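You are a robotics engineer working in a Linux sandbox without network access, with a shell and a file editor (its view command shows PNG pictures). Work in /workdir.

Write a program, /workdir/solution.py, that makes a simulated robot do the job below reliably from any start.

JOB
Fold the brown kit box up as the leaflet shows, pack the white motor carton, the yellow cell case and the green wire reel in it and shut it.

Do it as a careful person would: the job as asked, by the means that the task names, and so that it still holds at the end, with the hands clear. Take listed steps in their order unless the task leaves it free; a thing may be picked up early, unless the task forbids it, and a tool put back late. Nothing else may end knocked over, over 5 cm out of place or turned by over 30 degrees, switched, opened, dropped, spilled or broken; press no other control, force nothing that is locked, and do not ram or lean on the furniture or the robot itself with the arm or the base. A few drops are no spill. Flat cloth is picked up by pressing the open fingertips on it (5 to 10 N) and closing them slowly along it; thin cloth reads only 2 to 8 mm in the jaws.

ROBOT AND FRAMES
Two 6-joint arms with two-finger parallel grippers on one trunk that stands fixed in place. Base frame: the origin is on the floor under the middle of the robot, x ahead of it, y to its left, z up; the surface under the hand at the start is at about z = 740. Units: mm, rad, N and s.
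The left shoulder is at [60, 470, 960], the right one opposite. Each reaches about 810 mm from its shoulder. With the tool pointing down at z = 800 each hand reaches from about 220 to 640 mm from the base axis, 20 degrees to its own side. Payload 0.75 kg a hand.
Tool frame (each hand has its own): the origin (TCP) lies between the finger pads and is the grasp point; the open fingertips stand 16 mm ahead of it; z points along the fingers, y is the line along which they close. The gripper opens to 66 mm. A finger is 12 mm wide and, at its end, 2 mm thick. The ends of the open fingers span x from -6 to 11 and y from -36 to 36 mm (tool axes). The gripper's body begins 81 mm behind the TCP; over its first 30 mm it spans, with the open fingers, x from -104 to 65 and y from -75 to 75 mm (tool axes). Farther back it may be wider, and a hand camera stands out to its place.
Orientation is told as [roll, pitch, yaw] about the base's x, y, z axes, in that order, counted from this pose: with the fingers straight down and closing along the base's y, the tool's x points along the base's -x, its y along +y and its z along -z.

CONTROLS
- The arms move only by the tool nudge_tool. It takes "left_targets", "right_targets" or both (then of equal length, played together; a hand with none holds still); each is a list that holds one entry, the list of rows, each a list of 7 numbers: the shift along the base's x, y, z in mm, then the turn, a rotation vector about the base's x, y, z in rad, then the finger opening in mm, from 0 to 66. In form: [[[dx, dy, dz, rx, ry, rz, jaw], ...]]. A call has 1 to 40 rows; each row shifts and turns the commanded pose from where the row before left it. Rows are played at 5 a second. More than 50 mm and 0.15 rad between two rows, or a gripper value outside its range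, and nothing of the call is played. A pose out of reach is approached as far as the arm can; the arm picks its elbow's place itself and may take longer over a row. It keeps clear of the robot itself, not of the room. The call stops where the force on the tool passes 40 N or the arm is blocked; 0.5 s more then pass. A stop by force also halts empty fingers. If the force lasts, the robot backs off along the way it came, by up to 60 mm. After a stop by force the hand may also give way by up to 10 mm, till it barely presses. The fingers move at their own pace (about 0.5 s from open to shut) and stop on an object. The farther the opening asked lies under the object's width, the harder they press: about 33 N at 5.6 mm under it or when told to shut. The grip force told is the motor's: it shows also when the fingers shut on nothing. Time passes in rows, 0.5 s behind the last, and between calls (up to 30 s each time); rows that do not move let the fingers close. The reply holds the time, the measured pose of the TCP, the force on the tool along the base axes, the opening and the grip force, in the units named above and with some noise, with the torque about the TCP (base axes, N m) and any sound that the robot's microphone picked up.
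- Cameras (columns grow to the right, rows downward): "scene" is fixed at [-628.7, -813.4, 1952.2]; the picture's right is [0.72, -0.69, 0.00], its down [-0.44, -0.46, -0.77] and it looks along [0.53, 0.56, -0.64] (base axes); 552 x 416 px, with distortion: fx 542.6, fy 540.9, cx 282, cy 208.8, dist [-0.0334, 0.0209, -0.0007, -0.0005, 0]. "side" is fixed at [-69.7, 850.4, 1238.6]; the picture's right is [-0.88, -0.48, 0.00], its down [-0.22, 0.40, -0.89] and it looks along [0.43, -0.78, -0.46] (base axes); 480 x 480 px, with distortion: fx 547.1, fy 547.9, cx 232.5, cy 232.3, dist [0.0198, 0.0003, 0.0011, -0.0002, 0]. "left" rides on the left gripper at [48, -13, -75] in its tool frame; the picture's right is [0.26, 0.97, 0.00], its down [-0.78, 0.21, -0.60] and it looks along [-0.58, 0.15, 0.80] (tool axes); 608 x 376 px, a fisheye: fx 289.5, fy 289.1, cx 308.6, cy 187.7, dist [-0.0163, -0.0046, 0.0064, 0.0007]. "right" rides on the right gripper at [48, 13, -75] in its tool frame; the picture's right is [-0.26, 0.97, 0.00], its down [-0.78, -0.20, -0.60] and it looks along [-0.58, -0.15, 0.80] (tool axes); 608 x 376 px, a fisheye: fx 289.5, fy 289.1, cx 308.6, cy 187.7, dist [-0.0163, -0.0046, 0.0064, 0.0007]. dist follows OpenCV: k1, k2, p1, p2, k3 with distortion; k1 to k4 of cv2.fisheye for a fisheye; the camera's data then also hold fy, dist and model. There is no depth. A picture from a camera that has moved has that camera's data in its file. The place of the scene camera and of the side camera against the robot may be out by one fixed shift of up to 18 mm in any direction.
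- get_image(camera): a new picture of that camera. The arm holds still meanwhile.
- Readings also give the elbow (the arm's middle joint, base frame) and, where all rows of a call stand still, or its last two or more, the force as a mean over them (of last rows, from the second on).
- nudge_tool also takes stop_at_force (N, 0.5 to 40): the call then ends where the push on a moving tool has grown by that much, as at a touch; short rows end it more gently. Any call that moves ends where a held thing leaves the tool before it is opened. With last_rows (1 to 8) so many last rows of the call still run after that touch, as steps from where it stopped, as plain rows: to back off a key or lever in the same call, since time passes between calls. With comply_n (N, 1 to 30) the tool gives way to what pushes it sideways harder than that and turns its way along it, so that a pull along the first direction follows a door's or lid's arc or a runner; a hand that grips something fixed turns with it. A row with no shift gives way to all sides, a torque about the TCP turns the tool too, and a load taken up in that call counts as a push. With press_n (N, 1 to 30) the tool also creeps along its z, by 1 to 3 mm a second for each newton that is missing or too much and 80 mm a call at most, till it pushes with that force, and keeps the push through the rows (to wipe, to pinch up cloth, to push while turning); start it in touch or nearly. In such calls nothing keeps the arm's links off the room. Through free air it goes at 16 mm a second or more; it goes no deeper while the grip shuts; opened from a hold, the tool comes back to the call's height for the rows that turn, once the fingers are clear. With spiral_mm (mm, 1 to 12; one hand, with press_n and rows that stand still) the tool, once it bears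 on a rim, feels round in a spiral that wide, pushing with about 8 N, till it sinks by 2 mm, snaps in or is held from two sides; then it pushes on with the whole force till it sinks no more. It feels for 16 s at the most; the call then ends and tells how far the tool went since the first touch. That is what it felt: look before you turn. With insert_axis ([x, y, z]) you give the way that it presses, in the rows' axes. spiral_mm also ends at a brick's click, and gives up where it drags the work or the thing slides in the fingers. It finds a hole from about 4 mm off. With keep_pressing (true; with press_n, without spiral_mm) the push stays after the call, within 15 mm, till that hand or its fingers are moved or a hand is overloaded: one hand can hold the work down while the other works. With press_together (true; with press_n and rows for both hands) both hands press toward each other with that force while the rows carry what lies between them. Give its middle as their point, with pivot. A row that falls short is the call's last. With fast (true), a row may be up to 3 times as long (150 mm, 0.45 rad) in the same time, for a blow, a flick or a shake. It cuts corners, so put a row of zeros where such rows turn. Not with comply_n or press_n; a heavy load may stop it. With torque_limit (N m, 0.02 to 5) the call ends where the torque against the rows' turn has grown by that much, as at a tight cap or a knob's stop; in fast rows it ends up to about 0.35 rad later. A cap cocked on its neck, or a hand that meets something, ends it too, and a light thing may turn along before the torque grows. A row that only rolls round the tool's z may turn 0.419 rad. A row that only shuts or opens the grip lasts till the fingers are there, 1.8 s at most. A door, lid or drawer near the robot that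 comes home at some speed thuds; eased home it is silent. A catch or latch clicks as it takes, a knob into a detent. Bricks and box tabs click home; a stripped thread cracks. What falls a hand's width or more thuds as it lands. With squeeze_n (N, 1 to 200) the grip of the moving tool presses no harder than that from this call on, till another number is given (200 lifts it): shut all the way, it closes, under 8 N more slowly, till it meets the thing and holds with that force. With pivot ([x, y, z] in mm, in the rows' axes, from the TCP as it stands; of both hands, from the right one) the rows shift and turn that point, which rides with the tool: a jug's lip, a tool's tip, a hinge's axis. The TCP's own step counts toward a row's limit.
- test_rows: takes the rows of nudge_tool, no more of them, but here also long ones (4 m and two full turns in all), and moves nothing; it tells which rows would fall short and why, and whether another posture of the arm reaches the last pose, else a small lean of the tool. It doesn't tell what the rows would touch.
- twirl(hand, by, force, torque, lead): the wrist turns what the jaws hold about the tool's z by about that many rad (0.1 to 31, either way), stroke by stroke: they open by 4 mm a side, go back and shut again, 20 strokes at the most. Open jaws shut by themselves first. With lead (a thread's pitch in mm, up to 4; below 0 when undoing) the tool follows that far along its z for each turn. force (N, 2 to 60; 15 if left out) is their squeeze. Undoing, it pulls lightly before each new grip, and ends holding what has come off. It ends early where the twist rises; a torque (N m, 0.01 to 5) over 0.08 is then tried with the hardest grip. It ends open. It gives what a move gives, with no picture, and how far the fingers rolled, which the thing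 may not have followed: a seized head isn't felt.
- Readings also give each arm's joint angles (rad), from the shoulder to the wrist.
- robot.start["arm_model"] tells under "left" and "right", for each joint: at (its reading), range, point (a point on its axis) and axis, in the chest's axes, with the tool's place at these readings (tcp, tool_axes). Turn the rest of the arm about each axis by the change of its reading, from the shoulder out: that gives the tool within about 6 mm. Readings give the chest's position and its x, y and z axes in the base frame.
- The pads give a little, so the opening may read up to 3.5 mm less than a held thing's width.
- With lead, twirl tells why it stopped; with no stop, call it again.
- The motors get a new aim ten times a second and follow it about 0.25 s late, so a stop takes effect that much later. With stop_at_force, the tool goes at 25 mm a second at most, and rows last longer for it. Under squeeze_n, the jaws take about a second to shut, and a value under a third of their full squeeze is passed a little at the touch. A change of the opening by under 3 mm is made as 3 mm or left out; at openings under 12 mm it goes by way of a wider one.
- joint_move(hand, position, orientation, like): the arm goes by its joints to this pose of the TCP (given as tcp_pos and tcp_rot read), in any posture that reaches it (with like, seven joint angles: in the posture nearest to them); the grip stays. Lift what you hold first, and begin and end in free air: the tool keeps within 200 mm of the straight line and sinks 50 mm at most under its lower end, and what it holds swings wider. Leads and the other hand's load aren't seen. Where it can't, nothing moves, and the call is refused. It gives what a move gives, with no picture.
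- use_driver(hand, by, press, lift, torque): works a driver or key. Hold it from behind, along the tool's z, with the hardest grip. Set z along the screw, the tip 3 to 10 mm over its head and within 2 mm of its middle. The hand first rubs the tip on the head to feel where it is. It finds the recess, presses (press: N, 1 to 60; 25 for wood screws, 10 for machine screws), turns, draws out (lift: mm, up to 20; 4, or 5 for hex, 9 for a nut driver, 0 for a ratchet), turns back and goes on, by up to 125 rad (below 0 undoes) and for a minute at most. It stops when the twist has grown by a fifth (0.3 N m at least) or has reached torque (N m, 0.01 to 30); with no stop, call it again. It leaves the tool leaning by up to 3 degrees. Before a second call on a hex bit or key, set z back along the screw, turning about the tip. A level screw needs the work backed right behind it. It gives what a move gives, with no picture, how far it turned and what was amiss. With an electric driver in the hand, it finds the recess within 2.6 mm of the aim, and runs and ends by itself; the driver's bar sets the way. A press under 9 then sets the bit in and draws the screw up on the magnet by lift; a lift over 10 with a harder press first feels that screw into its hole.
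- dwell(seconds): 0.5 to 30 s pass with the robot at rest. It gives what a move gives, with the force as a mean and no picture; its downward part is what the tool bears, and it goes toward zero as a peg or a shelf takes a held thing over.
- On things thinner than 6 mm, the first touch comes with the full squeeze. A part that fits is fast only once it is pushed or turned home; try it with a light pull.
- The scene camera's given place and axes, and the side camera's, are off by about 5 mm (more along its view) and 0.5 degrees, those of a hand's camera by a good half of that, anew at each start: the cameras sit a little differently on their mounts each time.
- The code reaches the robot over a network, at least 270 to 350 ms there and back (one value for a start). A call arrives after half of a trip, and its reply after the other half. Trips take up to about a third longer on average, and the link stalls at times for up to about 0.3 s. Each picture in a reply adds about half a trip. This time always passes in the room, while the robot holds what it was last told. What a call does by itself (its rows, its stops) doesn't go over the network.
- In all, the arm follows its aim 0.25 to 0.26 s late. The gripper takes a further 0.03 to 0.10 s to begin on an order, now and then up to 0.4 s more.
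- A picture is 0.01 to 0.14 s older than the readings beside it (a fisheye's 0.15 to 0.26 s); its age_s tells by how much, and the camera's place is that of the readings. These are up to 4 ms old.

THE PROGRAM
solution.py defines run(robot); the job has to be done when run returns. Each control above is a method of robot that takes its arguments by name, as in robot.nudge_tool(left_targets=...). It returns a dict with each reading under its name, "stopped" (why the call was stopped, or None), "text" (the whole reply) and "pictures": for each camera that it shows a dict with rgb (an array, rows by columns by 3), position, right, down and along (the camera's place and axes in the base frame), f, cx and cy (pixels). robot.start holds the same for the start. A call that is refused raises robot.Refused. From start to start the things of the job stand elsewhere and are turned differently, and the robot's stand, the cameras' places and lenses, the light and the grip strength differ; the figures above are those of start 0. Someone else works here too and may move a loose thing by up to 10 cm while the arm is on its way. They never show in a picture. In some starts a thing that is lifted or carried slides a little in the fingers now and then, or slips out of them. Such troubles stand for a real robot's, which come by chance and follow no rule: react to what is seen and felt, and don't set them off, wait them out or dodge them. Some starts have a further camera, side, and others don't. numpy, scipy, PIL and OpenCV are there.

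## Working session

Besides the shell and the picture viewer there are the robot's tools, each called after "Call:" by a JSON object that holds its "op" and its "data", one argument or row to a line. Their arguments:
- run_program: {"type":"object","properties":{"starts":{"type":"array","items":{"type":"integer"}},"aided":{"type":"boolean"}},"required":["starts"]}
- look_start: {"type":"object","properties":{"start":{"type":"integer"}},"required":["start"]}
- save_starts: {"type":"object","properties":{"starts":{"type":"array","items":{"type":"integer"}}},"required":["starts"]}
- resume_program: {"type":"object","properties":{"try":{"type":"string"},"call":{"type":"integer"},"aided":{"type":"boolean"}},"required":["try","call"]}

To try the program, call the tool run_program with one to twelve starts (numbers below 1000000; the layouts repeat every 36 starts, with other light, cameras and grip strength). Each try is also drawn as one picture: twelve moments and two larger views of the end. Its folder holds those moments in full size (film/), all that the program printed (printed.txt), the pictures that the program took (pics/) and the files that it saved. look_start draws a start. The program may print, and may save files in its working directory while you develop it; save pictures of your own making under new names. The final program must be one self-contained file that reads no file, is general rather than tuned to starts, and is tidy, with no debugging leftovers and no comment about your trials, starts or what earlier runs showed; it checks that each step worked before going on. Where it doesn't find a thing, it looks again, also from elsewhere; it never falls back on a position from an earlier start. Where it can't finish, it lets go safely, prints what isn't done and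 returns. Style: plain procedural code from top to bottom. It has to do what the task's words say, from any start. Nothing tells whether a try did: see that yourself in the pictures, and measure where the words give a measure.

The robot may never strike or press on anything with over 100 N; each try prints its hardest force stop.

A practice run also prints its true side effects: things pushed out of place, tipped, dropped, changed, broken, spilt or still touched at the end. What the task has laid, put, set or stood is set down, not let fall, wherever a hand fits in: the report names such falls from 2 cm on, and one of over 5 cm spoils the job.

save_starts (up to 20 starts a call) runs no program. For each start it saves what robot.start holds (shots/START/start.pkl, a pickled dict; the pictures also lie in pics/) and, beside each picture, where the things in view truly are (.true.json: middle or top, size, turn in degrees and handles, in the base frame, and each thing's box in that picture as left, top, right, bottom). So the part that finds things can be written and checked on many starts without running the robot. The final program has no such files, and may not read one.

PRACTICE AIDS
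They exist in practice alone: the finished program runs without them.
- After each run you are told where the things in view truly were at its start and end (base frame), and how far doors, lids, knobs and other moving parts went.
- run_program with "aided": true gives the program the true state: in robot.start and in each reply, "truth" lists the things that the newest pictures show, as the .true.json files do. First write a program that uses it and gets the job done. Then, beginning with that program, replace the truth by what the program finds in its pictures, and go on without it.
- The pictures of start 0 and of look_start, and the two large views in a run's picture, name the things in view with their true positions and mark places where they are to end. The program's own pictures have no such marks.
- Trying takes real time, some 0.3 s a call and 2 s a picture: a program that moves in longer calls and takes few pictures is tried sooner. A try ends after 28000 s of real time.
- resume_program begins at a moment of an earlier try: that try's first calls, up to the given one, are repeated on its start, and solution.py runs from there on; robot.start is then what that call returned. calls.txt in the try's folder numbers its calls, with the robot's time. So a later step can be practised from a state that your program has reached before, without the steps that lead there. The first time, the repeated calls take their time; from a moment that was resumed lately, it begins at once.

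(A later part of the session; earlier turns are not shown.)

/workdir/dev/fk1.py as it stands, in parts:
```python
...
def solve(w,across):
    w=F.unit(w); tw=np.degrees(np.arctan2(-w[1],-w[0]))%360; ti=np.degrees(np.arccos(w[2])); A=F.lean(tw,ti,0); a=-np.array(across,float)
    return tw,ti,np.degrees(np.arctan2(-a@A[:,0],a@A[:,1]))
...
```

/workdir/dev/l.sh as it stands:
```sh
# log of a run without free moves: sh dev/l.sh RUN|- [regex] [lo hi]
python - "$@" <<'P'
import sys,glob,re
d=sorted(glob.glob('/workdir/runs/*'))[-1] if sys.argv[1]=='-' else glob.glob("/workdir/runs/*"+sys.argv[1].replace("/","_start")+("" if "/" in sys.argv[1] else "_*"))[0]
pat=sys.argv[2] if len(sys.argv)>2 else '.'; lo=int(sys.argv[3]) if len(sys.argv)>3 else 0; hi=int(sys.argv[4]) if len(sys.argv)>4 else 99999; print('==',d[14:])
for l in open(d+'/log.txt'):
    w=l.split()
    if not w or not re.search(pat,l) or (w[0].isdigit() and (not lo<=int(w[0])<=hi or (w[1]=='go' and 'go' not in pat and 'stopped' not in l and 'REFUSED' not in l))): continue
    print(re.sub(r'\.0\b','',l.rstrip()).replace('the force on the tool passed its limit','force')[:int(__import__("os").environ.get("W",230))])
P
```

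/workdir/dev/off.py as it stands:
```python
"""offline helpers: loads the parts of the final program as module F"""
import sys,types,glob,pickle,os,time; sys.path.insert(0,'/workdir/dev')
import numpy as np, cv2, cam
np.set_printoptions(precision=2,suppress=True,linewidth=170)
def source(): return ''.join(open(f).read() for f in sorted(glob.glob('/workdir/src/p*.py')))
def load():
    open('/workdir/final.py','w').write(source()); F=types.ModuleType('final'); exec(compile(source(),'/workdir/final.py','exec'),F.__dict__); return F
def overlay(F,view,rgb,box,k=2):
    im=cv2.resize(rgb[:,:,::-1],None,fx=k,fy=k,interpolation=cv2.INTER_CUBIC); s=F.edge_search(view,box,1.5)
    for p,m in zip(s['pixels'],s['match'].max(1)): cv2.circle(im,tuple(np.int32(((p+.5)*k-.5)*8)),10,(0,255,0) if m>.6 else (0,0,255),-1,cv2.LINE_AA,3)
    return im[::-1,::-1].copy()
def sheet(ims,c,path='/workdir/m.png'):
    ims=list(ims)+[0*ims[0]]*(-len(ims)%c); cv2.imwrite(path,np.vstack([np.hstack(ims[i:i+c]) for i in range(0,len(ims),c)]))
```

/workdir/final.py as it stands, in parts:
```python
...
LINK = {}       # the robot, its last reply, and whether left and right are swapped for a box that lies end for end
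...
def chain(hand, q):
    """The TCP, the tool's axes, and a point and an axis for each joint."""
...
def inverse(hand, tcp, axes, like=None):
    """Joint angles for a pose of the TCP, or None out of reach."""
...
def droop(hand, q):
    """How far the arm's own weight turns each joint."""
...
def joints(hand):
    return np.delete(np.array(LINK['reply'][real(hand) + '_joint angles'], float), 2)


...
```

```bash
cd /workdir; W=420 sh dev/l.sh 093/7 "go|start_flap|let_go" 250 297 | grep -v "LOOK\|GLANCE" | sed -E 's/ g[0-9.]+//g' | cut -c1-290; python - <<'E'
import pickle,numpy as np
rec=pickle.load(open('/workdir/runs/093_start7/rec.pkl','rb'))
for x in rec:
    if x['kind']=='move' and x['n'] in (252,): print(x['r']['text'][:900])
    if x['kind']=='move' and x['n'] in (232,247,261,275,294,313,352,399): print(x['n'],[np.round(x['st']['ARM'][h]['trim']*1000) for h in ('left','right')])
E
```

```text
== 093_start7
250 go start_flap:889 r [101.6 277.5 29.3] d[-1.5 -0.5 0.8] r[-0.6 -0 -0.5] F[-1 -1 3]
251 start_flap:890 r [102.3 277.2 0.2] d[8.2 -0.8 -3.2] r[0.8 -0.8 0.7] F[25 6 2]
252 start_flap:893 r [100 276.2 0.5] d[8.2 -1.8 -14.5] r[0.7 27.9 0.7] F[0 -3 7] stopped in row 3 (right hand): force at 40 N (the reading
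253 let_go:1267 r [103.7 278 69.6] d[3.7 1.8 -0.9] r[0.2 -0.1 0.4] F[0 0 -5]
254 go look:790 l [103.3 -87 262.4] d[6.3 -1.6 -4.2] r[-1.2 0.2 1.1] F[-5 4 1] | r [111.8 402.2 265.1] d[10.1 8.1 -1.5] r[-0.1 -0.3 0.3] F[-3 -4 0]
257 go look:790 l [-7 -128.6 257.5] d[-3.8 -3 -9.1] r[-0.1 0.5 -0.1] F[7 -1 -4] | r [-1.2 433.9 263.7] d[-3.5 -2.5 -2.9] r[0.2 -0.1 0.1] F[8 2 -3]
260 go pin:868 l [-69.1 236.3 28.8] d[-3.1 3.3 3.8] r[1.1 0.3 -1.1] F[9 -10 3]
262 go start_flap:887 r [87.8 276.9 105.6] d[-6.3 -1.1 -2.8] r[0.1 -0.2 -0.2] F[5 6 0]
264 go start_flap:889 r [101.2 276.4 24.8] d[-1.9 -1.6 -3.6] r[0.1 -0.2 -0.1] F[-2 -2 3]
265 start_flap:890 r [100.1 276.9 -0.6] d[6 -1.1 -4.1] r[1.4 -0.6 0.9] F[26 11 3]
266 start_flap:893 r [94.7 275.4 1.3] d[2.9 -2.6 -13.7] r[1.1 26.6 1.2] F[-7 -6 2] stopped in row 4 (right hand): force at 40 N (the reading
267 let_go:1267 r [102 278.5 69.5] d[7.3 3.1 -1.8] r[0.1 -0.2 -0] F[-1 -0 -4]
268 go look:790 l [104.1 -87.7 258] d[5 -4.2 -8.6] r[-0.8 0.4 1.6] F[-5 3 1] | r [112.2 403.7 258.9] d[13.4 7.7 -7.7] r[-0.2 -0.5 0.1] F[-4 -4 -1]
271 go look:790 l [-3.4 -127.7 258.9] d[-2.7 -2.9 -7.7] r[-1.3 1.2 -0.2] F[8 -2 -3] | r [-2 432.7 266.1] d[-1 -4.6 -0.5] r[0.6 -0.2 0.4] F[7 2 -3]
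274 go pin:868 l [-73.6 236.6 33.2] d[-7.6 3.6 8.2] r[1.1 -0.1 -1.4] F[9 -9 3]
276 go start_flap:887 r [86.7 275.5 110.5] d[-7.4 -2.5 2] r[-0.2 -0.1 -0.2] F[4 6 1]
278 go start_flap:889 r [97.9 273.3 32.2] d[-5.2 -4.7 3.7] r[-0.3 0 0.1] F[-0 -1 3]
279 start_flap:890 r [89.5 275.4 4.2] d[-4.6 -2.6 0.7] r[0.4 0.5 0.5] F[15 5 -2]
280 start_flap:893 r [91.6 275 11.4] d[-0.2 -3 -3.6] r[1 0.5 1.4] F[21 5 9]
281 start_flap:899 r [100.2 273.7 35.9] d[-3.7 -4.3 6.5] r[-0.5 0.8 0.1] F[-6 -6 -4]
282 go bend_flap:933 r [97.9 274.1 34.2] d[-4.1 -3.9 4.4] r[-0.5 0.5 0.3] F[-5 -5 -3]
286 let_go:1267 r [82.5 274.7 164] d[-0.2 -3.3 3.5] r[-0.7 0.7 0.1] F[1 0 -4]
287 go look:790 l [101.1 -80.8 269.6] d[1.6 1.8 3] r[1 -0.4 -0.5] F[-5 6 2] | r [101.1 397.1 263.7] d[1.5 0.2 -2.9] r[-0.8 0.6 0] F[-5 -4 1]
290 go look:790 l [-0.5 -123.7 260] d[-0.3 0.2 -6.5] r[-0.7 1.2 -0.4] F[8 -2 -3] | r [1.1 433.4 263.1] d[1.2 -4.8 -3.5] r[0.5 0 -0.2] F[7 3 -2]
293 go pin:868 l [61 237.4 19.5] d[-1 4.4 -5.5] r[2.2 1.1 1.4] F[2 -3 3]
295 go start_flap:887 r [-99 272.1 115.4] d[-4.9 -5.9 6.9] r[0.2 0.3 -0.6] F[-5 -4 2]
297 go start_flap:889 r [-113.3 272.3 43.3] d[-10.3 -5.7 14.8] r[-0.7 0.7 -0.4] F[13 9 1]
232 [array([ 11.,  -2.,  32.,  -9., -19.,  10.]), array([  2.,  -1.,  11.,   9., -12.,  -5.])]
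247 [array([ 14.,  -9.,  38., -15., -19.,  13.]), array([  5.,   3.,  18.,   5., -16.,  -4.])]
t: 744.6
left_tcp_pos: [476.5, -61.6, 752.5]
left_tcp_rot: [-0.653, -0.426, -0.459]
left_force: [-0.5, 0.3, 0.7]
left_torque: [-0.02, -0.07, 0.14]
left_finger_gap: 0.0
left_gripper_force: 26.0
left_joint angles: [0.764, 1.157, 0.0, 0.857, 0.829, 0.71, -0.375]
left_elbow: [275.9, 263.0, 1026.0]
right_tcp_pos: [313.0, -113.6, 757.0]
right_tcp_rot: [-0.047, -0.1, 1.546]
right_force: [-0.2, 2.5, 6.6]
right_torque: [-0.19, -0.37, -0.08]
right_finger_gap: 64.7
right_gripper_force: 8.6
right_joint angles: [0.946, 0.579, 0.0, 1.826, 0.028, 0.627, -0.621]
right_elbow: [184.9, -296.0, 1178.0]
right joints allow a turn about the tool's z of: [3.665, -2.443]
chest position: [-0.2, 0.0, 959.9]
chest axes: [[1.0, 0.0, 0.0003], [0.0, 1.0, 0.0], [-0.0003, 0.0, 1.0]]
stops so far: 1, the hardest at 40 N
stopped in row 3 (right hand): the force on the tool passed its limit at 40 N (the readings are from a
261 [array([  3.,   4.,  38., -10., -19.,  -0.]), array([ 10.,  12.,   6.,  -1., -22.,   2.])]
275 [array([  2.,  12.,  38., -22., -19.,   3.]), array([  8.,  31., -13.,  -2., -11.,  -1.])]
294 [array([  8.,   7.,  48., -16., -28., -15.]), array([  3.,  39., -23.,   2.,  -6., -12.])]
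313 [array([  8.,   9.,  55., -11., -35., -16.]), array([  7.,  46., -30.,  -2.,   0.,   4.])]
352 [array([  9.,   5.,  58., -10., -53., -15.]), array([  8.,  36., -21.,  -2., -12.,  -3.])]
399 [array([  7.,   5.,  68.,  -8., -61., -14.]), array([  2.,  36., -19.,  -0., -12.,   0.])]
```

```bash
cd /workdir/dev; cat > trim.py <<'E'
import off,pickle,sys,numpy as np
F=off.load(); np.set_printoptions(linewidth=200,suppress=True)
def jac(h,q):
    tcp,_,P,A=F.chain(h,q); return np.r_[np.cross(A,tcp-P).T,A.T]
def data(run):
    rec=pickle.load(open(f'/workdir/runs/{run}/rec.pkl','rb')); out={h:[] for h in F.SIDE}; seg=0; prev={}; m0=None
    for x in rec:
        if x['kind']!='move': continue
        F.LINK.update(mirror=x['st']['mirror'],reply=x['r'])
        if m0!=F.LINK['mirror']: m0=F.LINK['mirror']; out={h:[] for h in F.SIDE}
        if x['r']['stopped']: seg+=1
        for h in F.SIDE:
            a=x['st']['ARM'][h]; q=F.joints(h)
            if h in x['hands'] and x['free'] and not x['r']['stopped'] and h in prev and np.abs(q-a['q']).max()<0.08:
                qc=F.inverse(h,*a['command'],q)
                if qc is not None: out[h].append(dict(n=x['n'],seg=seg,q=q,e=q-(qc+F.droop(h,q)-F.DEAD_BAND*a['way']),tell=(np.abs(a['way'])>.9)&(np.abs(q-prev[h])>.001),trim=a['trim'],err=q-a['q'],at=x['at'],cmd=a['command'],aim=a['q'],way=a['way'],lost='lost' in a,load=a['load']))
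            prev[h]=q
    return out
if __name__=='__main__':
  for run in sys.argv[1:]:
    for h,D in data(run).items():
        print(run,h,len(D),'trim',[np.round(D[i]['trim']*1000).astype(int).tolist() for i in (1,len(D)//4,len(D)//2,3*len(D)//4,-1)])
        E=np.array([jac(h,d['q'])@d['err'] for d in D]); print('     present err rms mm',np.round(np.sqrt((E[:,:3]**2).mean(0)),1),'joint',np.round(1000*np.sqrt(np.mean([d['err']**2 for d in D],0)),1))
        S=sorted({d['seg'] for d in D}); W=1/np.array([1.5,6,3,1.5,2,1.5])*1000
        for use_t in (0,1):
            A=np.concatenate([(np.concatenate([np.linalg.inv(jac(h,d['q']))*(d['seg']==s) for s in S]+[np.eye(6)*use_t],1)*W[:,None])[d['tell']] for d in D[1:]]); b=np.concatenate([(d['e']*W)[d['tell']] for d in D[1:]])
            x=np.linalg.lstsq(A,b,rcond=None)[0]; R=np.array([d['e']-np.linalg.solve(jac(h,d['q']),x[6*S.index(d['seg']):][:6])-use_t*x[-6:] for d in D[1:]]); E=np.array([jac(h,d['q'])@r for d,r in zip(D[1:],R)])
            print('     fit',use_t,np.round(np.sqrt((E[:,:3]**2).mean(0)),1),'joint',np.round(1000*np.sqrt((R**2).mean(0)),1),'t',np.round(x[-6:]*1000),'c',[np.round(x[6*i:6*i+6]*[1,1,1,1e3,1e3,1e3]).astype(int).tolist() for i in range(len(S))])
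E
python trim.py 093_start12 093_start7 093_start0 093_start5
```

```text
093_start12 left 91 trim [[-2, 6, -6, 0, 6, 3], [2, 1, 6, -2, -14, 6], [2, 19, -10, -2, 3, 4], [-2, 17, 2, -6, -7, 9], [4, 10, 5, -3, -9, 9]]
     present err rms mm [2.1 1.4 2.7] joint [ 4.6 10.1 13.6  7.3 12.2  8.4]
     fit 0 [1.4 1.  2.3] joint [ 3.7  7.8 10.3  6.6  9.9  7.2] t [0. 0. 0. 0. 0. 0.] c [[-1, -1, -4, 6, 5, 4]]
     fit 1 [1.5 1.2 2.1] joint [ 3.7  8.  10.1  5.5  9.6  6.4] t [ -2.  -1.   4. -11.  -8.   6.] c [[-2, -3, -2, -1, 10, -1]]
093_start12 right 78 trim [[5, 3, 2, -5, -6, 6], [1, -9, 17, 0, -11, 0], [2, -1, 7, 4, -10, -4], [3, 1, 16, -4, -17, 4], [4, -4, 17, -6, -20, 6]]
     present err rms mm [1.3 1.5 2.8] joint [3.1 9.3 8.2 4.9 7.1 6.3]
     fit 0 [1.4 1.2 2.9] joint [3.  9.4 7.2 4.  6.  4.7] t [0. 0. 0. 0. 0. 0.] c [[0, 0, -3, -1, -2, -2]]
     fit 1 [1.4 1.2 2.9] joint [3.  9.5 7.  3.8 5.7 4.4] t [ 4. -2.  5. -4. -4. -2.] c [[1, 0, -2, 2, 0, -8]]
093_start7 left 86 trim [[3, 6, -6, -1, 6, 1], [10, -6, 18, -8, -27, 8], [7, 5, 16, -6, -34, 3], [8, 7, 48, -16, -28, -15], [1, 2, 62, -10, -55, -10]]
     present err rms mm [2.9 2.1 3.9] joint [ 8.3 12.1 17.6 17.9 24.1 17.5]
     fit 0 [3.3 2.1 6.3] joint [ 8.1 18.8 12.2 15.4 20.2 14.7] t [0. 0. 0. 0. 0. 0.] c [[-3, -2, -5, 5, -1, -2], [-10, 1, -18, 26, 16, 4], [-8, -3, -11, 18, -14, -9], [-8, 8, -10, 6, 0, 3]]
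     fit 1 [2.6 2.9 5.4] joint [ 8.2 15.7 12.  10.4 17.3 12.3] t [ -1.  14.   1. -27. -28. -12.] c [[-8, -4, -2, -7, 24, 12], [-13, -4, -11, 5, 30, 13], [-14, -6, -11, 6, 21, -4], [-13, 6, -7, -3, 23, 13]]
093_start7 right 88 trim [[-2, 1, 1, -1, -5, -1], [2, 4, -3, 1, -7, 2], [1, 9, -9, -3, 1, 3], [-4, 35, -26, 9, 0, -19], [10, 36, -19, 1, -12, -2]]
     present err rms mm [3.3 2.5 4.1] joint [ 6.1 13.8 24.8  6.1 16.8  8.7]
     fit 0 [2.4 1.9 2.2] joint [ 3.3 10.3 10.7  4.6  6.   5.6] t [0. 0. 0. 0. 0. 0.] c [[1, 2, 0, 1, -3, -2], [-3, 3, -5, 5, 2, 2], [0, 2, -11, -6, 9, 5], [4, 6, -9, -5, 7, 9]]
     fit 1 [2.4 1.9 2.1] joint [ 3.3 10.4 10.8  4.5  5.8  5.2] t [-1.  1.  2. -5. -4. -2.] c [[1, 3, 1, 4, 1, -4], [-4, 4, -3, 9, 4, 0], [-1, 3, -9, -2, 11, 2], [3, 7, -7, -1, 10, 8]]
093_start0 left 88 trim [[0, -6, -4, 5, 3, 6], [-3, -5, -5, 6, 2, -4], [-9, 0, -17, 10, 19, -8], [-6, 20, -44, -11, 14, 19], [-1, 14, -37, -15, 11, 20]]
     present err rms mm [2.3 2.1 4.2] joint [ 6.1 10.5 12.6 16.9 10.8 19.7]
     fit 0 [2.2 1.3 4.5] joint [ 4.3 12.7  9.8  7.5  8.9  7.4] t [0. 0. 0. 0. 0. 0.] c [[3, 0, 4, -5, -4, 0], [3, 1, 0, 5, 7, 7], [7, -1, -3, 13, 13, 12]]
     fit 1 [2.1 1.3 3.9] joint [ 4.4 11.1  9.3  6.9  8.8  7.2] t [-3. -7.  8.  8. -1. -0.] c [[5, -1, 5, -2, -9, -4], [5, 0, 1, 9, 1, 2], [8, -2, -1, 15, 6, 8]]
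093_start0 right 95 trim [[2, 0, 4, -4, -6, 5], [-3, 8, 6, 1, -6, 1], [6, 0, 13, -3, -12, 6], [5, 12, 5, -6, -18, 3], [-1, 12, 1, -4, -11, -1]]
     present err rms mm [2.2 1.7 2.6] joint [ 3.6  9.5 11.8  5.4  8.6  7. ]
     fit 0 [1.6 1.2 2.5] joint [4.  8.2 8.7 4.5 6.3 6. ] t [0. 0. 0. 0. 0. 0.] c [[0, 0, -2, 0, -2, -1], [-3, 0, -4, 16, 13, -2], [0, -1, -7, -3, 0, -2], [-3, 1, -2, 1, 3, 0], [1, 1, -4, 1, -5, 4]]
     fit 1 [1.6 1.3 2.4] joint [4.  8.1 8.7 4.6 6.3 6. ] t [ 1.  2.  2.  1. -1. -1.] c [[0, 0, -1, 0, -3, -3], [-3, 0, -2, 19, 11, -4], [0, -1, -6, -3, -1, -3], [-2, 1, 0, 4, 2, -2], [1, 1, -4, 1, -6, 3]]
093_start5 left 89 trim [[0, 0, 0, 0, 0, 0], [4, -8, 12, -4, -12, 4], [8, 4, 10, -3, -18, 9], [1, 27, -26, 1, -1, 14], [1, 31, -30, 2, 6, 15]]
     present err rms mm [2.4 1.7 3.3] joint [ 5.3  9.9 15.6  8.7  9.3 11. ]
     fit 0 [1.6 1.4 2.7] joint [3.5 8.6 9.7 5.3 7.4 5.9] t [0. 0. 0. 0. 0. 0.] c [[-2, -1, -4, 4, 2, 3], [4, -4, -3, 4, 7, 7]]
     fit 1 [1.5 1.4 2.4] joint [3.5 8.1 8.7 5.1 6.5 5.5] t [ 0. -0. -1. -1. -4. 11.] c [[-2, -1, -3, 4, 2, -7], [4, -4, -2, 4, 6, -2]]
093_start5 right 90 trim [[0, 0, 0, 0, 0, 0], [8, 6, 22, -4, -31, -3], [11, 1, 25, -13, -29, 18], [12, 10, 4, -4, -19, 5], [14, 0, 9, 1, -25, 6]]
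     present err rms mm [2.7 2.3 3.3] joint [ 6.5 12.4 15.8 14.8 13.5 14. ]
     fit 0 [2.2 1.2 3.8] joint [ 5.9 11.  13.4 11.  12.9  9.6] t [0. 0. 0. 0. 0. 0.] c [[-1, 1, -6, -1, -4, -10], [-1, 4, -6, 1, -4, 2]]
     fit 1 [2.1 1.2 3.6] joint [ 5.2 10.5 12.1 10.3 11.8  9.6] t [  6.  -1.   7. -10.  -8.  -8.] c [[-1, 0, -4, 5, 3, -23], [0, 4, -4, 9, 1, -12]]
```

```bash
cd /workdir/dev; cat > trim2.py <<'E'
from trim import *
run,h=sys.argv[1:3]; D=data(run)[h]; lo=int(sys.argv[3]) if len(sys.argv)>3 else 0
print(' | '.join(f"{d['n']}{'*'*d['lost']} s{d['seg']} {d['at'][:5]} "+' '.join('%.0f'%v for v in (jac(h,d['q'])@d['e']*[1,1,1,1e3,1e3,1e3])[:3]) for d in D if d['n']>=lo))
E
python trim2.py 093_start7 left; echo; python trim2.py 093_start0 left; echo;  python trim2.py 093_start12 right; grep -c "" ../runs/093_start7/calls.txt; grep -h "\['" ../runs/093_start*/log.txt | sed -E "s/.*(\['.*)/\1/" | sed -E 's/[0-9.]+/N/g' | cut -c1-230 | sort | uniq -c | sort -rn | head
```

```text
6 s0 calib -1 -1 -4 | 8 s0 calib -3 -0 -4 | 10 s0 calib 0 -1 -2 | 12 s0 calib -1 -2 -5 | 14 s0 calib -2 -1 -3 | 16 s0 calib 0 -1 -6 | 18 s0 calib -1 -1 -2 | 20 s0 calib -1 -1 -5 | 22 s0 calib -2 -1 -8 | 24 s0 calib 1 -3 -4 | 26 s0 calib -2 -2 -4 | 48 s0 carry 0 -3 -7 | 50 s0 carry -3 -2 -9 | 53 s0 carry -4 -2 -9 | 56 s0 look: -0 -1 -9 | 59 s0 carry 1 -0 -9 | 67 s0 look: 1 -1 -7 | 70 s0 drag_ -1 -1 -5 | 74 s0 look: -2 -1 -2 | 77 s0 drag_ -1 -1 -6 | 81 s0 look: -1 -2 -1 | 84 s0 drag_ -2 -1 -7 | 88 s0 look: -2 -2 -2 | 91 s0 pin:8 -0 -4 -4 | 105 s0 look: -2 -1 -2 | 108 s0 look: -1 -1 -9 | 113 s0 start -3 -3 -6 | 115 s0 start -1 -0 -5 | 119 s0 bend_ -1 -2 -4 | 125 s0 look: -3 -2 -5 | 128 s0 look: -1 -1 -10 | 133 s0 fold_ -4 -1 -8 | 139 s0 look: -2 -1 -2 | 142 s0 look: -1 -2 -7 | 147 s0 fold_ -2 -3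 -6 | 153 s0 look: -5 -2 -2 | 156 s0 look: -1 -1 -8 | 159 s0 drag_ -2 -3 -7 | 163 s0 look: -3 -3 -3 | 166 s0 pin:8 -3 -4 -8 | 174 s0 look: -3 -1 -3 | 177 s0 look: -1 -2 -7 | 180 s0 pin:8 -3 -1 -9 | 188 s0 look: -3 -1 -3 | 191 s0 look: -2 -2 -9 | 196 s0 start -3 -2 -8 | 198 s0 start -1 0 -7 | 203* s1 roll_ -6 3 -14 | 218 s1 look: -10 3 -8 | 221 s1 look: -9 2 -14 | 224 s1 take_ -9 2 -13 | 228 s1 look: -7 0 -13 | 231 s1 pin:8 -7 2 -9 | 240 s1 look: -10 2 -8 | 243 s1 look: -8 1 -14 | 246 s1 pin:8 -8 -0 -9 | 254* s2 look: -12 4 -13 | 257 s2 look: -4 3 -18 | 260 s2 pin:8 -4 2 -12 | 268* s3 look: -9 8 -22 | 271 s3 look: -3 5 -21 | 287 s3 look: -3 4 -14 | 290 s3 look: -3 5 -21 | 293 s3 pin:8 -4 8 -21 | 306 s3 look: -4 6 -15 | 309 s3 look: -1 5 -20 | 312 s3 pin:8 -4 9 -23 | 325 s3 look: -3 5 -15 | 328 s3 look: -0 5 -19 | 331 s3 take_ -3 4 -21 | 335 s3 look: -3 4 -22 | 338 s3 pin:8 -5 8 -20 | 345 s3 look: -4 5 -14 | 348 s3 look: -2 5 -20 | 351 s3 pin:8 -5 8 -21 | 364 s3 look: -3 5 -16 | 367 s3 look: -2 6 -19 | 370 s3 pin:8 -4 7 -19 | 377 s3 look: -4 7 -16 | 380 s3 look: -3 6 -21 | 383 s3 pin:8 -5 11 -23 | 392 s3 look: -5 6 -15 | 395 s3 look: -3 4 -20 | 398 s3 pin:8 -4 9 -22 | 405 s3 look: -3 6 -15 | 408 s3 look: -3 6 -20

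6 s0 calib -0 -2 5 | 8 s0 calib 1 -1 5 | 10 s0 calib 2 -1 6 | 12 s0 calib -0 0 2 | 14 s0 calib 2 -0 6 | 16 s0 calib 0 2 -0 | 18 s0 calib 1 1 1 | 20 s0 calib -0 0 2 | 22 s0 calib 2 -1 3 | 24 s0 calib 1 1 7 | 46 s0 carry 4 -1 1 | 48 s0 carry -0 -0 -0 | 51 s0 carry -3 1 -1 | 54 s0 look: -0 0 7 | 57 s0 carry -1 -1 12 | 59 s0 searc -0 0 5 | 62 s0 searc 1 1 0 | 65 s0 searc 1 0 0 | 68 s0 searc 0 -1 0 | 71 s0 carry 0 -0 7 | 73 s0 searc -1 1 5 | 76 s0 searc 1 -1 -0 | 79 s0 searc 0 -1 -0 | 82 s0 searc 0 0 1 | 85 s0 carry 0 0 6 | 93 s0 look: 0 2 10 | 96 s0 drag_ 0 2 1 | 100 s0 look: 1 -1 5 | 103 s0 pin:8 3 -2 4 | 117 s0 look: 1 1 6 | 120 s0 look: 3 -1 1 | 125 s0 start 2 -1 3 | 127 s0 start 2 0 5 | 131 s0 bend_ 2 -0 4 | 137 s0 look: 1 0 5 | 140 s0 look: 3 0 -1 | 145 s0 fold_ 2 0 0 | 151 s0 look: 2 3 6 | 154 s0 look: 3 -0 0 | 159 s0 fold_ 3 -1 3 | 165 s0 look: -1 1 7 | 168 s0 look: 5 0 0 | 171 s0 pin:8 2 -1 2 | 179 s0 look: 3 1 8 | 182 s0 look: 2 -1 1 | 185 s0 pin:8 3 -0 1 | 193 s0 look: 4 1 8 | 196 s0 look: 4 0 1 | 201 s0 start 3 1 3 | 203 s0 start 5 0 1 | 207 s0 roll_ 5 1 3 | 217* s2 look: -0 2 1 | 220 s2 look: 5 -1 -0 | 223 s2 drag_ 5 0 -1 | 227 s2 look: 4 1 4 | 232 s2 roll_ 6 4 1 | 242* s4 look: 4 6 -0 | 245 s4 look: 8 -1 1 | 248 s4 drag_ 7 -1 2 | 252 s4 look: 8 -1 8 | 257 s4 roll_ 9 -1 3 | 270 s4 look: 7 0 5 | 273 s4 look: 10 -1 1 | 276 s4 take_ 7 -2 2 | 280 s4 look: 9 -2 -0 | 283 s4 pin:8 9 -0 5 | 292 s4 look: 8 -2 4 | 295 s4 look: 8 -1 -0 | 298 s4 pin:8 6 -2 5 | 307 s4 look: 7 -1 7 | 310 s4 look: 7 -2 -1 | 313 s4 pin:8 9 -0 4 | 322 s4 look: 9 -1 6 | 325 s4 look: 7 -1 -2 | 328 s4 pin:8 9 -2 8 | 337 s4 look: 7 0 6 | 340 s4 look: 8 -2 0 | 343 s4 take_ 6 -1 -0 | 347 s4 look: 7 -3 1 | 350 s4 pin:8 10 -1 6 | 359 s4 look: 6 -3 7 | 362 s4 look: 7 -1 1 | 365 s4 pin:8 6 -1 3 | 374 s4 look: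 8 0 5 | 377 s4 look: 9 -3 1 | 380 s4 pin:8 9 -2 6 | 389 s4 look: 6 -1 5 | 392 s4 look: 10 -1 1

4 s0 calib 1 1 -2 | 28 s0 calib -1 1 1 | 30 s0 calib -1 -1 0 | 32 s0 calib -2 0 1 | 34 s0 calib -1 -1 0 | 36 s0 calib -0 -0 0 | 38 s0 calib -2 -1 -3 | 40 s0 calib -0 -0 -1 | 42 s0 calib -1 -0 0 | 44 s0 calib -2 1 -1 | 46 s0 carry -1 -1 1 | 54 s0 look: -3 -3 3 | 57 s0 carry -3 -3 3 | 65 s0 look: -4 -3 7 | 69 s0 drag_ -1 -0 -1 | 72 s0 look: -1 0 2 | 76 s0 drag_ -2 -1 -3 | 79 s0 look: -2 -1 -1 | 84 s0 start -2 -2 -0 | 86 s0 start -1 1 -0 | 90 s0 bend_ -1 0 -0 | 96 s0 look: -2 -0 1 | 99 s0 look: -2 0 -5 | 102 s0 pin:8 -2 -1 -3 | 116 s0 look: -0 -0 -0 | 119 s0 look: -1 1 -4 | 122 s0 pin:8 -2 -0 -2 | 130 s0 look: -1 0 -1 | 133 s0 look: -0 0 -6 | 136 s0 pin:8 -2 0 -3 | 144 s0 look: -1 -0 0 | 147 s0 look: 0 1 -4 | 152 s0 fold_ -1 -1 -3 | 158 s0 look: -0 -3 -2 | 161 s0 look: -1 0 -5 | 166 s0 fold_ -1 2 1 | 172 s0 look: -3 -2 -0 | 175 s0 look: 0 0 -5 | 178 s0 pin:8 -1 1 -1 | 191 s0 roll_ -2 3 0 | 202 s0 look: -0 0 -1 | 205 s0 look: -0 1 -5 | 212 s0 look: 1 0 -6 | 217 s0 start 1 3 -3 | 219 s0 start -3 -2 -3 | 223 s0 bend_ -2 -0 -5 | 228 s0 look: 1 -1 -1 | 231 s0 look: 1 -0 -5 | 236 s0 start 0 2 -2 | 238 s0 start 1 -1 -2 | 242 s0 bend_ 2 1 -2 | 247 s0 look: 0 -1 -0 | 250 s0 look: 1 1 -6 | 255 s0 start 0 1 -3 | 257 s0 start -0 -0 -4 | 261 s0 bend_ -2 -2 -8 | 267 s0 look: 0 -2 -3 | 270 s0 look: -1 1 -6 | 277 s0 look: 1 0 -6 | 283 s0 raise -1 0 -6 | 288 s0 look: -0 0 -3 | 291 s0 look: 0 1 -6 | 298 s0 look: 2 0 -5 | 301 s0 carry 2 -0 -6 | 309 s0 look: 3 -0 -5 | 314 s0 carry 4 -0 -5 | 322 s0 look: 3 0 -7 | 327 s0 carry -2 -1 -6 | 329 s0 carry 0 0 -5 | 332 s0 carry -1 -2 -5 | 335 s0 look: -1 0 -4 | 342 s0 lower -0 1 -9 | 347 s0 look: 0 -1 -3 | 350 s0 look: -0 -1 -7 | 356 s0 look: -1 -1 -2 | 359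 s0 look: 1 0 -7 | 365 s0 look: -1 -0 -4 | 368 s0 look: -1 0 -6
410
      4 ['heard: click, click']
```

```bash
cd /workdir/dev; cat > trim3.py <<'E'
from trim import *
import itertools
S=[]
for run in ('093_start12','093_start7','093_start0','093_start5','087_start1','087_start2','087_start3'):
    for h,D in data(run).items():
        for d in D: d['J']=jac(h,d['q']); d['work']=not d['at'].startswith(('look','calib','search','survey','both','unp','pack','shut'))
        S.append((run,h,D))
def sim(g,clip,gt,leak,wz=1,gl=None):
    E=[];Q=[]
    for run,h,D in S:
        c=np.zeros(6); t=np.zeros(6); n=0; skip=0
        for d in D:
            if d['lost']: c=None; n=0; skip=1; continue
            if c is None: c=d['J']@(d['e']-t); n=1; continue
            r=d['e']-np.linalg.solve(d['J'],c)-t
            if d['work']: E.append(d['J']@r); Q.append(r)
            n+=1; rr=r*d['tell']; gg=max(g if d['work'] or gl is None else gl,1/(n+1))
            c=c+gg*d['J']@np.clip(rr,-clip,clip); t=leak*t+gt*np.clip(rr,-.008,.008)
    E=np.array(E); return np.round(np.sqrt((E[:,:3]**2).mean(0)),2),np.round(E[:,:3].mean(0),1),np.round(np.percentile(np.abs(E[:,2]),95),1),np.round(1000*np.sqrt((E[:,3:]**2).mean(0)))
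E=np.array([d['J']@d['err'] for _,_,D in S for d in D if d['work']]); print('present',np.round(np.sqrt((E[:,:3]**2).mean(0)),2),np.round(np.percentile(np.abs(E[:,2]),95),1),np.round(1000*np.sqrt((E[:,3:]**2).mean(0))))
for a in ((.1,1,0,0),(.2,1,0,0),(.3,1,0,0),(.5,1,0,0),(.2,.02,0,0),(.3,.02,0,0),(.2,.02,.3,.5),(.2,.02,.1,.95),(.3,.02,0,0,1,.1),(.4,.02,0,0,1,.1),(.4,.02,0,0,1,0)): print(a,*sim(*a))
# regress the joint residuals on way and posture
for j in range(6):
    X=[];Y=[]
    for run,h,D in S:
        D=[d for d in D if d['seg']==0]; W=1/np.array([1.5,6,3,1.5,2,1.5])
        c=np.linalg.lstsq(np.concatenate([(np.linalg.inv(d['J'])*W[:,None])[d['tell']] for d in D]),np.concatenate([(d['e']*W)[d['tell']] for d in D]),rcond=None)[0]
        for d in D:
            if d['tell'][j]: r=d['e']-np.linalg.solve(d['J'],c); dr=F.droop(h,d['q'])[j]; X.append([d['way'][j]*F.DEAD_BAND[j],dr,d['way'][j]*abs(dr),1e-3]); Y.append(r[j])
    X,Y=np.array(X),np.array(Y); k=np.linalg.lstsq(X,Y,rcond=None)[0]; print(j,np.round(k,2),np.round(1000*Y.std(),1),np.round(1000*(Y-X@k).std(),1))
E
python trim3.py
```

```text
present [2.28 1.82 3.41] 6.6 [8. 7. 6.]
(0.1, 1, 0, 0) [1.45 1.22 2.42] [-0.2 -0.  -0.5] 4.6 [7. 8. 4.]
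(0.2, 1, 0, 0) [1.44 1.23 2.38] [-0.2 -0.  -0.3] 4.5 [7. 8. 4.]
(0.3, 1, 0, 0) [1.44 1.25 2.38] [-0.2 -0.  -0.2] 4.5 [7. 8. 4.]
(0.5, 1, 0, 0) [1.49 1.29 2.46] [-0.3 -0.  -0.1] 4.8 [7. 8. 4.]
(0.2, 0.02, 0, 0) [1.45 1.26 2.41] [-0.2 -0.  -0.3] 4.6 [7. 8. 4.]
(0.3, 0.02, 0, 0) [1.45 1.27 2.41] [-0.2 -0.  -0.2] 4.7 [7. 8. 4.]
(0.2, 0.02, 0.3, 0.5) [1.45 1.29 2.47] [-0.2 -0.  -0.1] 4.9 [7. 8. 4.]
(0.2, 0.02, 0.1, 0.95) [1.45 1.27 2.43] [-0.1 -0.  -0.2] 4.7 [7. 8. 4.]
(0.3, 0.02, 0, 0, 1, 0.1) [1.47 1.27 2.47] [-0.1  0.  -0.3] 4.6 [7. 8. 4.]
(0.4, 0.02, 0, 0, 1, 0.1) [1.49 1.29 2.51] [-0.1  0.  -0.3] 4.6 [6. 8. 4.]
(0.4, 0.02, 0, 0, 1, 0) [1.52 1.31 2.56] [-0.1  0.  -0.3] 4.7 [6. 8. 4.]
0 [0.16 0.   0.   0.05] 3.6 3.5
1 [ 0.64 -0.1  -0.44  2.51] 7.6 5.6
2 [  0.77   2.44  -1.03 -10.38] 8.7 8.4
3 [ 0.13 -0.21 -0.38 -0.32] 5.8 5.8
4 [ 0.14 -0.1   0.32 -0.55] 8.0 7.9
5 [-0.03 10.13  7.16 -0.06] 6.2 6.1
```

```bash
cd /workdir/dev; cat > trim4.py <<'E'
from trim import *
import scipy.sparse as sp
S=[]
for run in ('093_start12','093_start7','093_start0','093_start5','087_start1','087_start2','087_start3'):
    for h,D in data(run).items():
        D=[d for d in D if d['seg']==0 and d['n']>5]
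        for d in D: d['J']=jac(h,d['q']); d['tau']=F.droop(h,d['q'])/np.maximum(F.SAG,1e-9)
        S.append((run,h,D))
W=1/np.array([2,5,6,5,6,5])*1000
def feats(d,per,k):
    w=d['way']; t=d['tau']; f=np.zeros((6,6*4+len(S)*2))
    for j in range(6): f[j,4*j:4*j+4]=[w[j]*1e-3,w[j]*abs(t[j])*1e-3*(j in(1,2)),t[j]*1e-3,1e-3*(j in(1,2,4))]
    if per: f[1,24+2*k]=w[1]*1e-3; f[2,25+2*k]=w[2]*1e-3
    return f
for per in (0,1):
    A=[];b=[];I=[]
    for k,(run,h,D) in enumerate(S):
        for d in D:
            c=np.zeros((6,12*len(S))); Ji=np.linalg.inv(d['J']); c[:,12*k:12*k+6]=Ji; c[:,12*k+6:12*k+12]=Ji*d['n']/300
            A.append(np.c_[feats(d,per,k),c]); b.append(d['e']+F.droop(h,d['q'])-F.DEAD_BAND*d['way']); I.append((d,k))
    A,b=np.array(A),np.array(b); T=np.array([d['tell'] for d,_ in I]); M=(A*W[None,:,None])[T]; n=M.shape[1]; reg=np.zeros(n); reg[24:24+2*len(S)]=.15; reg[:24]=1e-3
    x=np.linalg.lstsq(np.r_[M,np.diag(reg)],np.r_[(b*W)[T],np.zeros(n)],rcond=None)[0]; R=b-A@x; E=np.array([d['J']@r for (d,_),r in zip(I,R)])
    print(np.round(x[:24].reshape(6,4),2),np.round(np.sqrt((E[:,:3]**2).mean(0)),2),[round(1000*R[:,j][T[:,j]].std(),1) for j in range(6)],[round(1000*R[:,j][~T[:,j]].std(),1) for j in range(6)],T.mean(0).round(2))
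    if per: print([(r[4:]+h[0],*np.round(x[24+2*k:26+2*k]).astype(int).tolist()) for k,(r,h,_) in enumerate(S)])
    print(np.round(x[-12*len(S):].reshape(-1,12)[:,6:9].T))
print(np.percentile([d['tau'] for _,_,D in S for d in D],[5,50,95],axis=0).round(1))
E
python trim4.py
```

```text
[[-2.42  0.   -0.   -0.  ]
 [-7.8  -1.36  2.54  3.67]
 [-2.96 -0.88  3.7  -9.14]
 [-1.66  0.   12.35 -0.  ]
 [-3.89  0.    8.57 -1.79]
 [-3.24 -0.   58.91  0.  ]] [1.14 0.98 1.42] [np.float64(3.0), np.float64(4.9), np.float64(7.2), np.float64(5.7), np.float64(7.2), np.float64(5.7)] [np.float64(3.0), np.float64(11.3), np.float64(7.3), np.float64(4.0), np.float64(7.2), np.float64(4.8)] [0.96 0.96 0.95 0.96 0.97 0.96]
[[-0.  1. -6.  0.  8. -6.  0. -4. -0.  1.  1.  3. -1. -0.]
 [ 0.  0. -1.  3.  1.  3. -2.  1.  1.  0.  1. -1. -0. -1.]
 [-2. -4. -1.  3.  1. -2. -2.  6. -1.  0.  3.  4.  1.  1.]]
[[-2.42 -0.   -0.   -0.  ]
 [-8.16 -1.3   2.53  3.68]
 [-2.71 -0.91  3.77 -9.46]
 [-1.65 -0.   12.36  0.  ]
 [-3.88 -0.    8.58 -1.78]
 [-3.24  0.   59.64 -0.  ]] [1.15 0.99 1.42] [np.float64(3.0), np.float64(4.8), np.float64(7.2), np.float64(5.7), np.float64(7.2), np.float64(5.7)] [np.float64(3.0), np.float64(11.6), np.float64(7.4), np.float64(4.0), np.float64(7.2), np.float64(4.8)] [0.96 0.96 0.95 0.96 0.97 0.96]
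[('start12l', -1, 0), ('start12r', 0, 0), ('start7l', 0, 1), ('start7r', -1, 1), ('start0l', 3, -1), ('start0r', 0, 1), ('start5l', -1, 0), ('start5r', 0, 0), ('start1l', 1, -1), ('start1r', -2, -1), ('start2l', 2, 0), ('start2r', -1, 1), ('start3l', 0, 0), ('start3r', 0, -1)]
[[-0.  1. -6.  0.  8. -6. -0. -4. -0.  1.  1.  3. -1. -0.]
 [ 0.  0. -1.  3.  1.  3. -2.  1.  1.  0.  1. -1. -0. -1.]
 [-2. -4. -1.  3.  2. -2. -2.  6. -1.  0.  3.  3.  1.  1.]]
[[ 0.   4.3  3.3 -0.5 -0.1 -0. ]
 [ 0.   6.6  4.6 -0.2  0.1  0. ]
 [ 0.  11.3  5.   0.3  0.5  0. ]]
```

```bash
cd /workdir/dev; sed -e 's/1e-3\*(j in(1,2,4))/0/; s/for per in (0,1)/for per in (0,)/' trim4.py > trim5.py; python trim5.py | head -7 | cut -c1-150; cat > trim6.py <<'E'
from trim import *
import glob
def model(h,q,way):
    t=F.droop(h,q)/np.maximum(F.SAG,1e-9); return (np.array([0,3.67,-9.3,0,-1.8,0])+np.array([0,2.54,3.73,12.35,8.6,59])*t-way*(np.array([2.4,8,2.8,1.7,3.9,3.2])+np.array([0,1.33,.9,0,0,0])*np.abs(t)))/1000
for run in ('093_start12','093_start7','093_start0','093_start5','087_start2','087_start1'):
    rec=[x for x in pickle.load(open(f'/workdir/runs/{run}/rec.pkl','rb')) if x['kind']=='move']
    for i,x in enumerate(rec):
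        if x['r']['stopped']:
            F.LINK['mirror']=x['st']['mirror']
            for h in F.SIDE:
                F.LINK['reply']=x['r']; q=F.joints(h); nx=rec[i+1]; y=next((y for y in rec[i+1:] if y['free'] and h in y['hands']),None)
                if y is None or any(z['r']['stopped'] for z in rec if x['n']<z['n']<=y['n']): continue
                a=y['st']['ARM'][h]; F.LINK['reply']=y['r']; q2=F.joints(h); qc=F.inverse(h,*a['command'],q2); c=jac(h,q2)@(q2-qc-model(h,q2,a['way']))
                assumed=jac(h,q)@(-a['trim']-F.droop(h,q)); print(run[4:],x['n'],h,x['at'],x['r']['stopped'][15:40],'true cmd - measured',np.round((assumed+c)*[1,1,1,1e3,1e3,1e3]),'droop',np.round((jac(h,q)@model(h,q,np.zeros(6)))[:3]))
E
python trim6.py
```

```text
[[-2.39 -0.    0.    0.  ]
 [-7.6  -1.48  2.96  0.  ]
 [-6.29 -0.17  1.55 -0.  ]
 [-1.75 -0.   12.76  0.  ]
 [-3.73  0.    8.1  -0.  ]
 [-3.43 -0.   64.37 -0.  ]] [1.14 0.97 1.42] [np.float64(3.0), np.float64(4.9), np.float64(7.3), np.float64(5.7), np.float64(7.2), np.float64(5.8)] [n
[[-0.  1. -6.  0.  8. -6.  0. -4. -1.  1.  1.  3. -1. -0.]
start7 201 left start_flap:899 4 (left hand): the held t true cmd - measured [  3.  -4.  10. -16. -22. -11.] droop [ -5.   3. -13.]
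start7 201 right start_flap:899 4 (left hand): the held t true cmd - measured [  4.   7.  17.  27. -16.  -1.] droop [ -5.  -6. -21.]
start7 252 left start_flap:893 3 (right hand): the force true cmd - measured [  6.  -5.  22. -24. -40.  14.] droop [ -7.   7. -26.]
start7 252 right start_flap:893 3 (right hand): the force true cmd - measured [ -2.   2.   9.  25. -10.   6.] droop [ -4.  -5. -12.]
start7 266 left start_flap:893 4 (right hand): the force true cmd - measured [  5.  -7.  21. -29. -37.  18.] droop [ -7.   7. -26.]
start7 266 right start_flap:893 4 (right hand): the force true cmd - measured [-4.  3.  8. 28. -8.  4.] droop [ -4.  -5. -12.]
start0 209 right roll_front:994 8 (left hand): the held t true cmd - measured [  4.   7.  20.  52. -11.  -4.] droop [ -5.  -7. -21.]
start0 214 left roll_front:1002 7 (right hand): the force true cmd - measured [  3.  -4.  14. -16. -27.  -1.] droop [ -6.   4. -15.]
start0 214 right roll_front:1002 7 (right hand): the force true cmd - measured [ -0.   8.  18.  53. -13.  18.] droop [ -3.  -8. -26.]
start0 233 right roll_front:994 36 (left hand): the held  true cmd - measured [ 5.  7. 19. 33. -6. -7.] droop [ -5.  -7. -20.]
start0 239 left roll_front:1006 3 (right hand): the force true cmd - measured [  3.  -2.  13. -27. -26.   7.] droop [ -6.   4. -15.]
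start0 239 right roll_front:1006 3 (right hand): the force true cmd - measured [  0.   7.  20.  45. -23.  15.] droop [ -3.  -8. -25.]
start5 211 left roll_front:1006 3 (left hand): the force  true cmd - measured [  4.  -3.  13. -12. -29.  -2.] droop [ -6.   4. -16.]
start5 211 right roll_front:1006 3 (left hand): the force  true cmd - measured [  3.   6.  18.  34. -20. -11.] droop [ -3.  -8. -26.]
start2 254 left start_flap:887 12 (right hand): the forc true cmd - measured [  5.  -5.  21. -25. -26.  -0.] droop [ -7.   7. -25.]
start2 254 right start_flap:887 12 (right hand): the forc true cmd - measured [  5.   6.  11.  28. -15.  -1.] droop [ -3.  -5. -11.]
start1 324 left carry:1135 5 (left hand): the held t true cmd - measured [  6.  -2.  16.  -9. -33.  -2.] droop [ -6.   1. -19.]
start1 324 right carry:1135 5 (left hand): the held t true cmd - measured [ -1.   1.   8.  14. -19.  -0.] droop [ -0.  -1. -11.]
```

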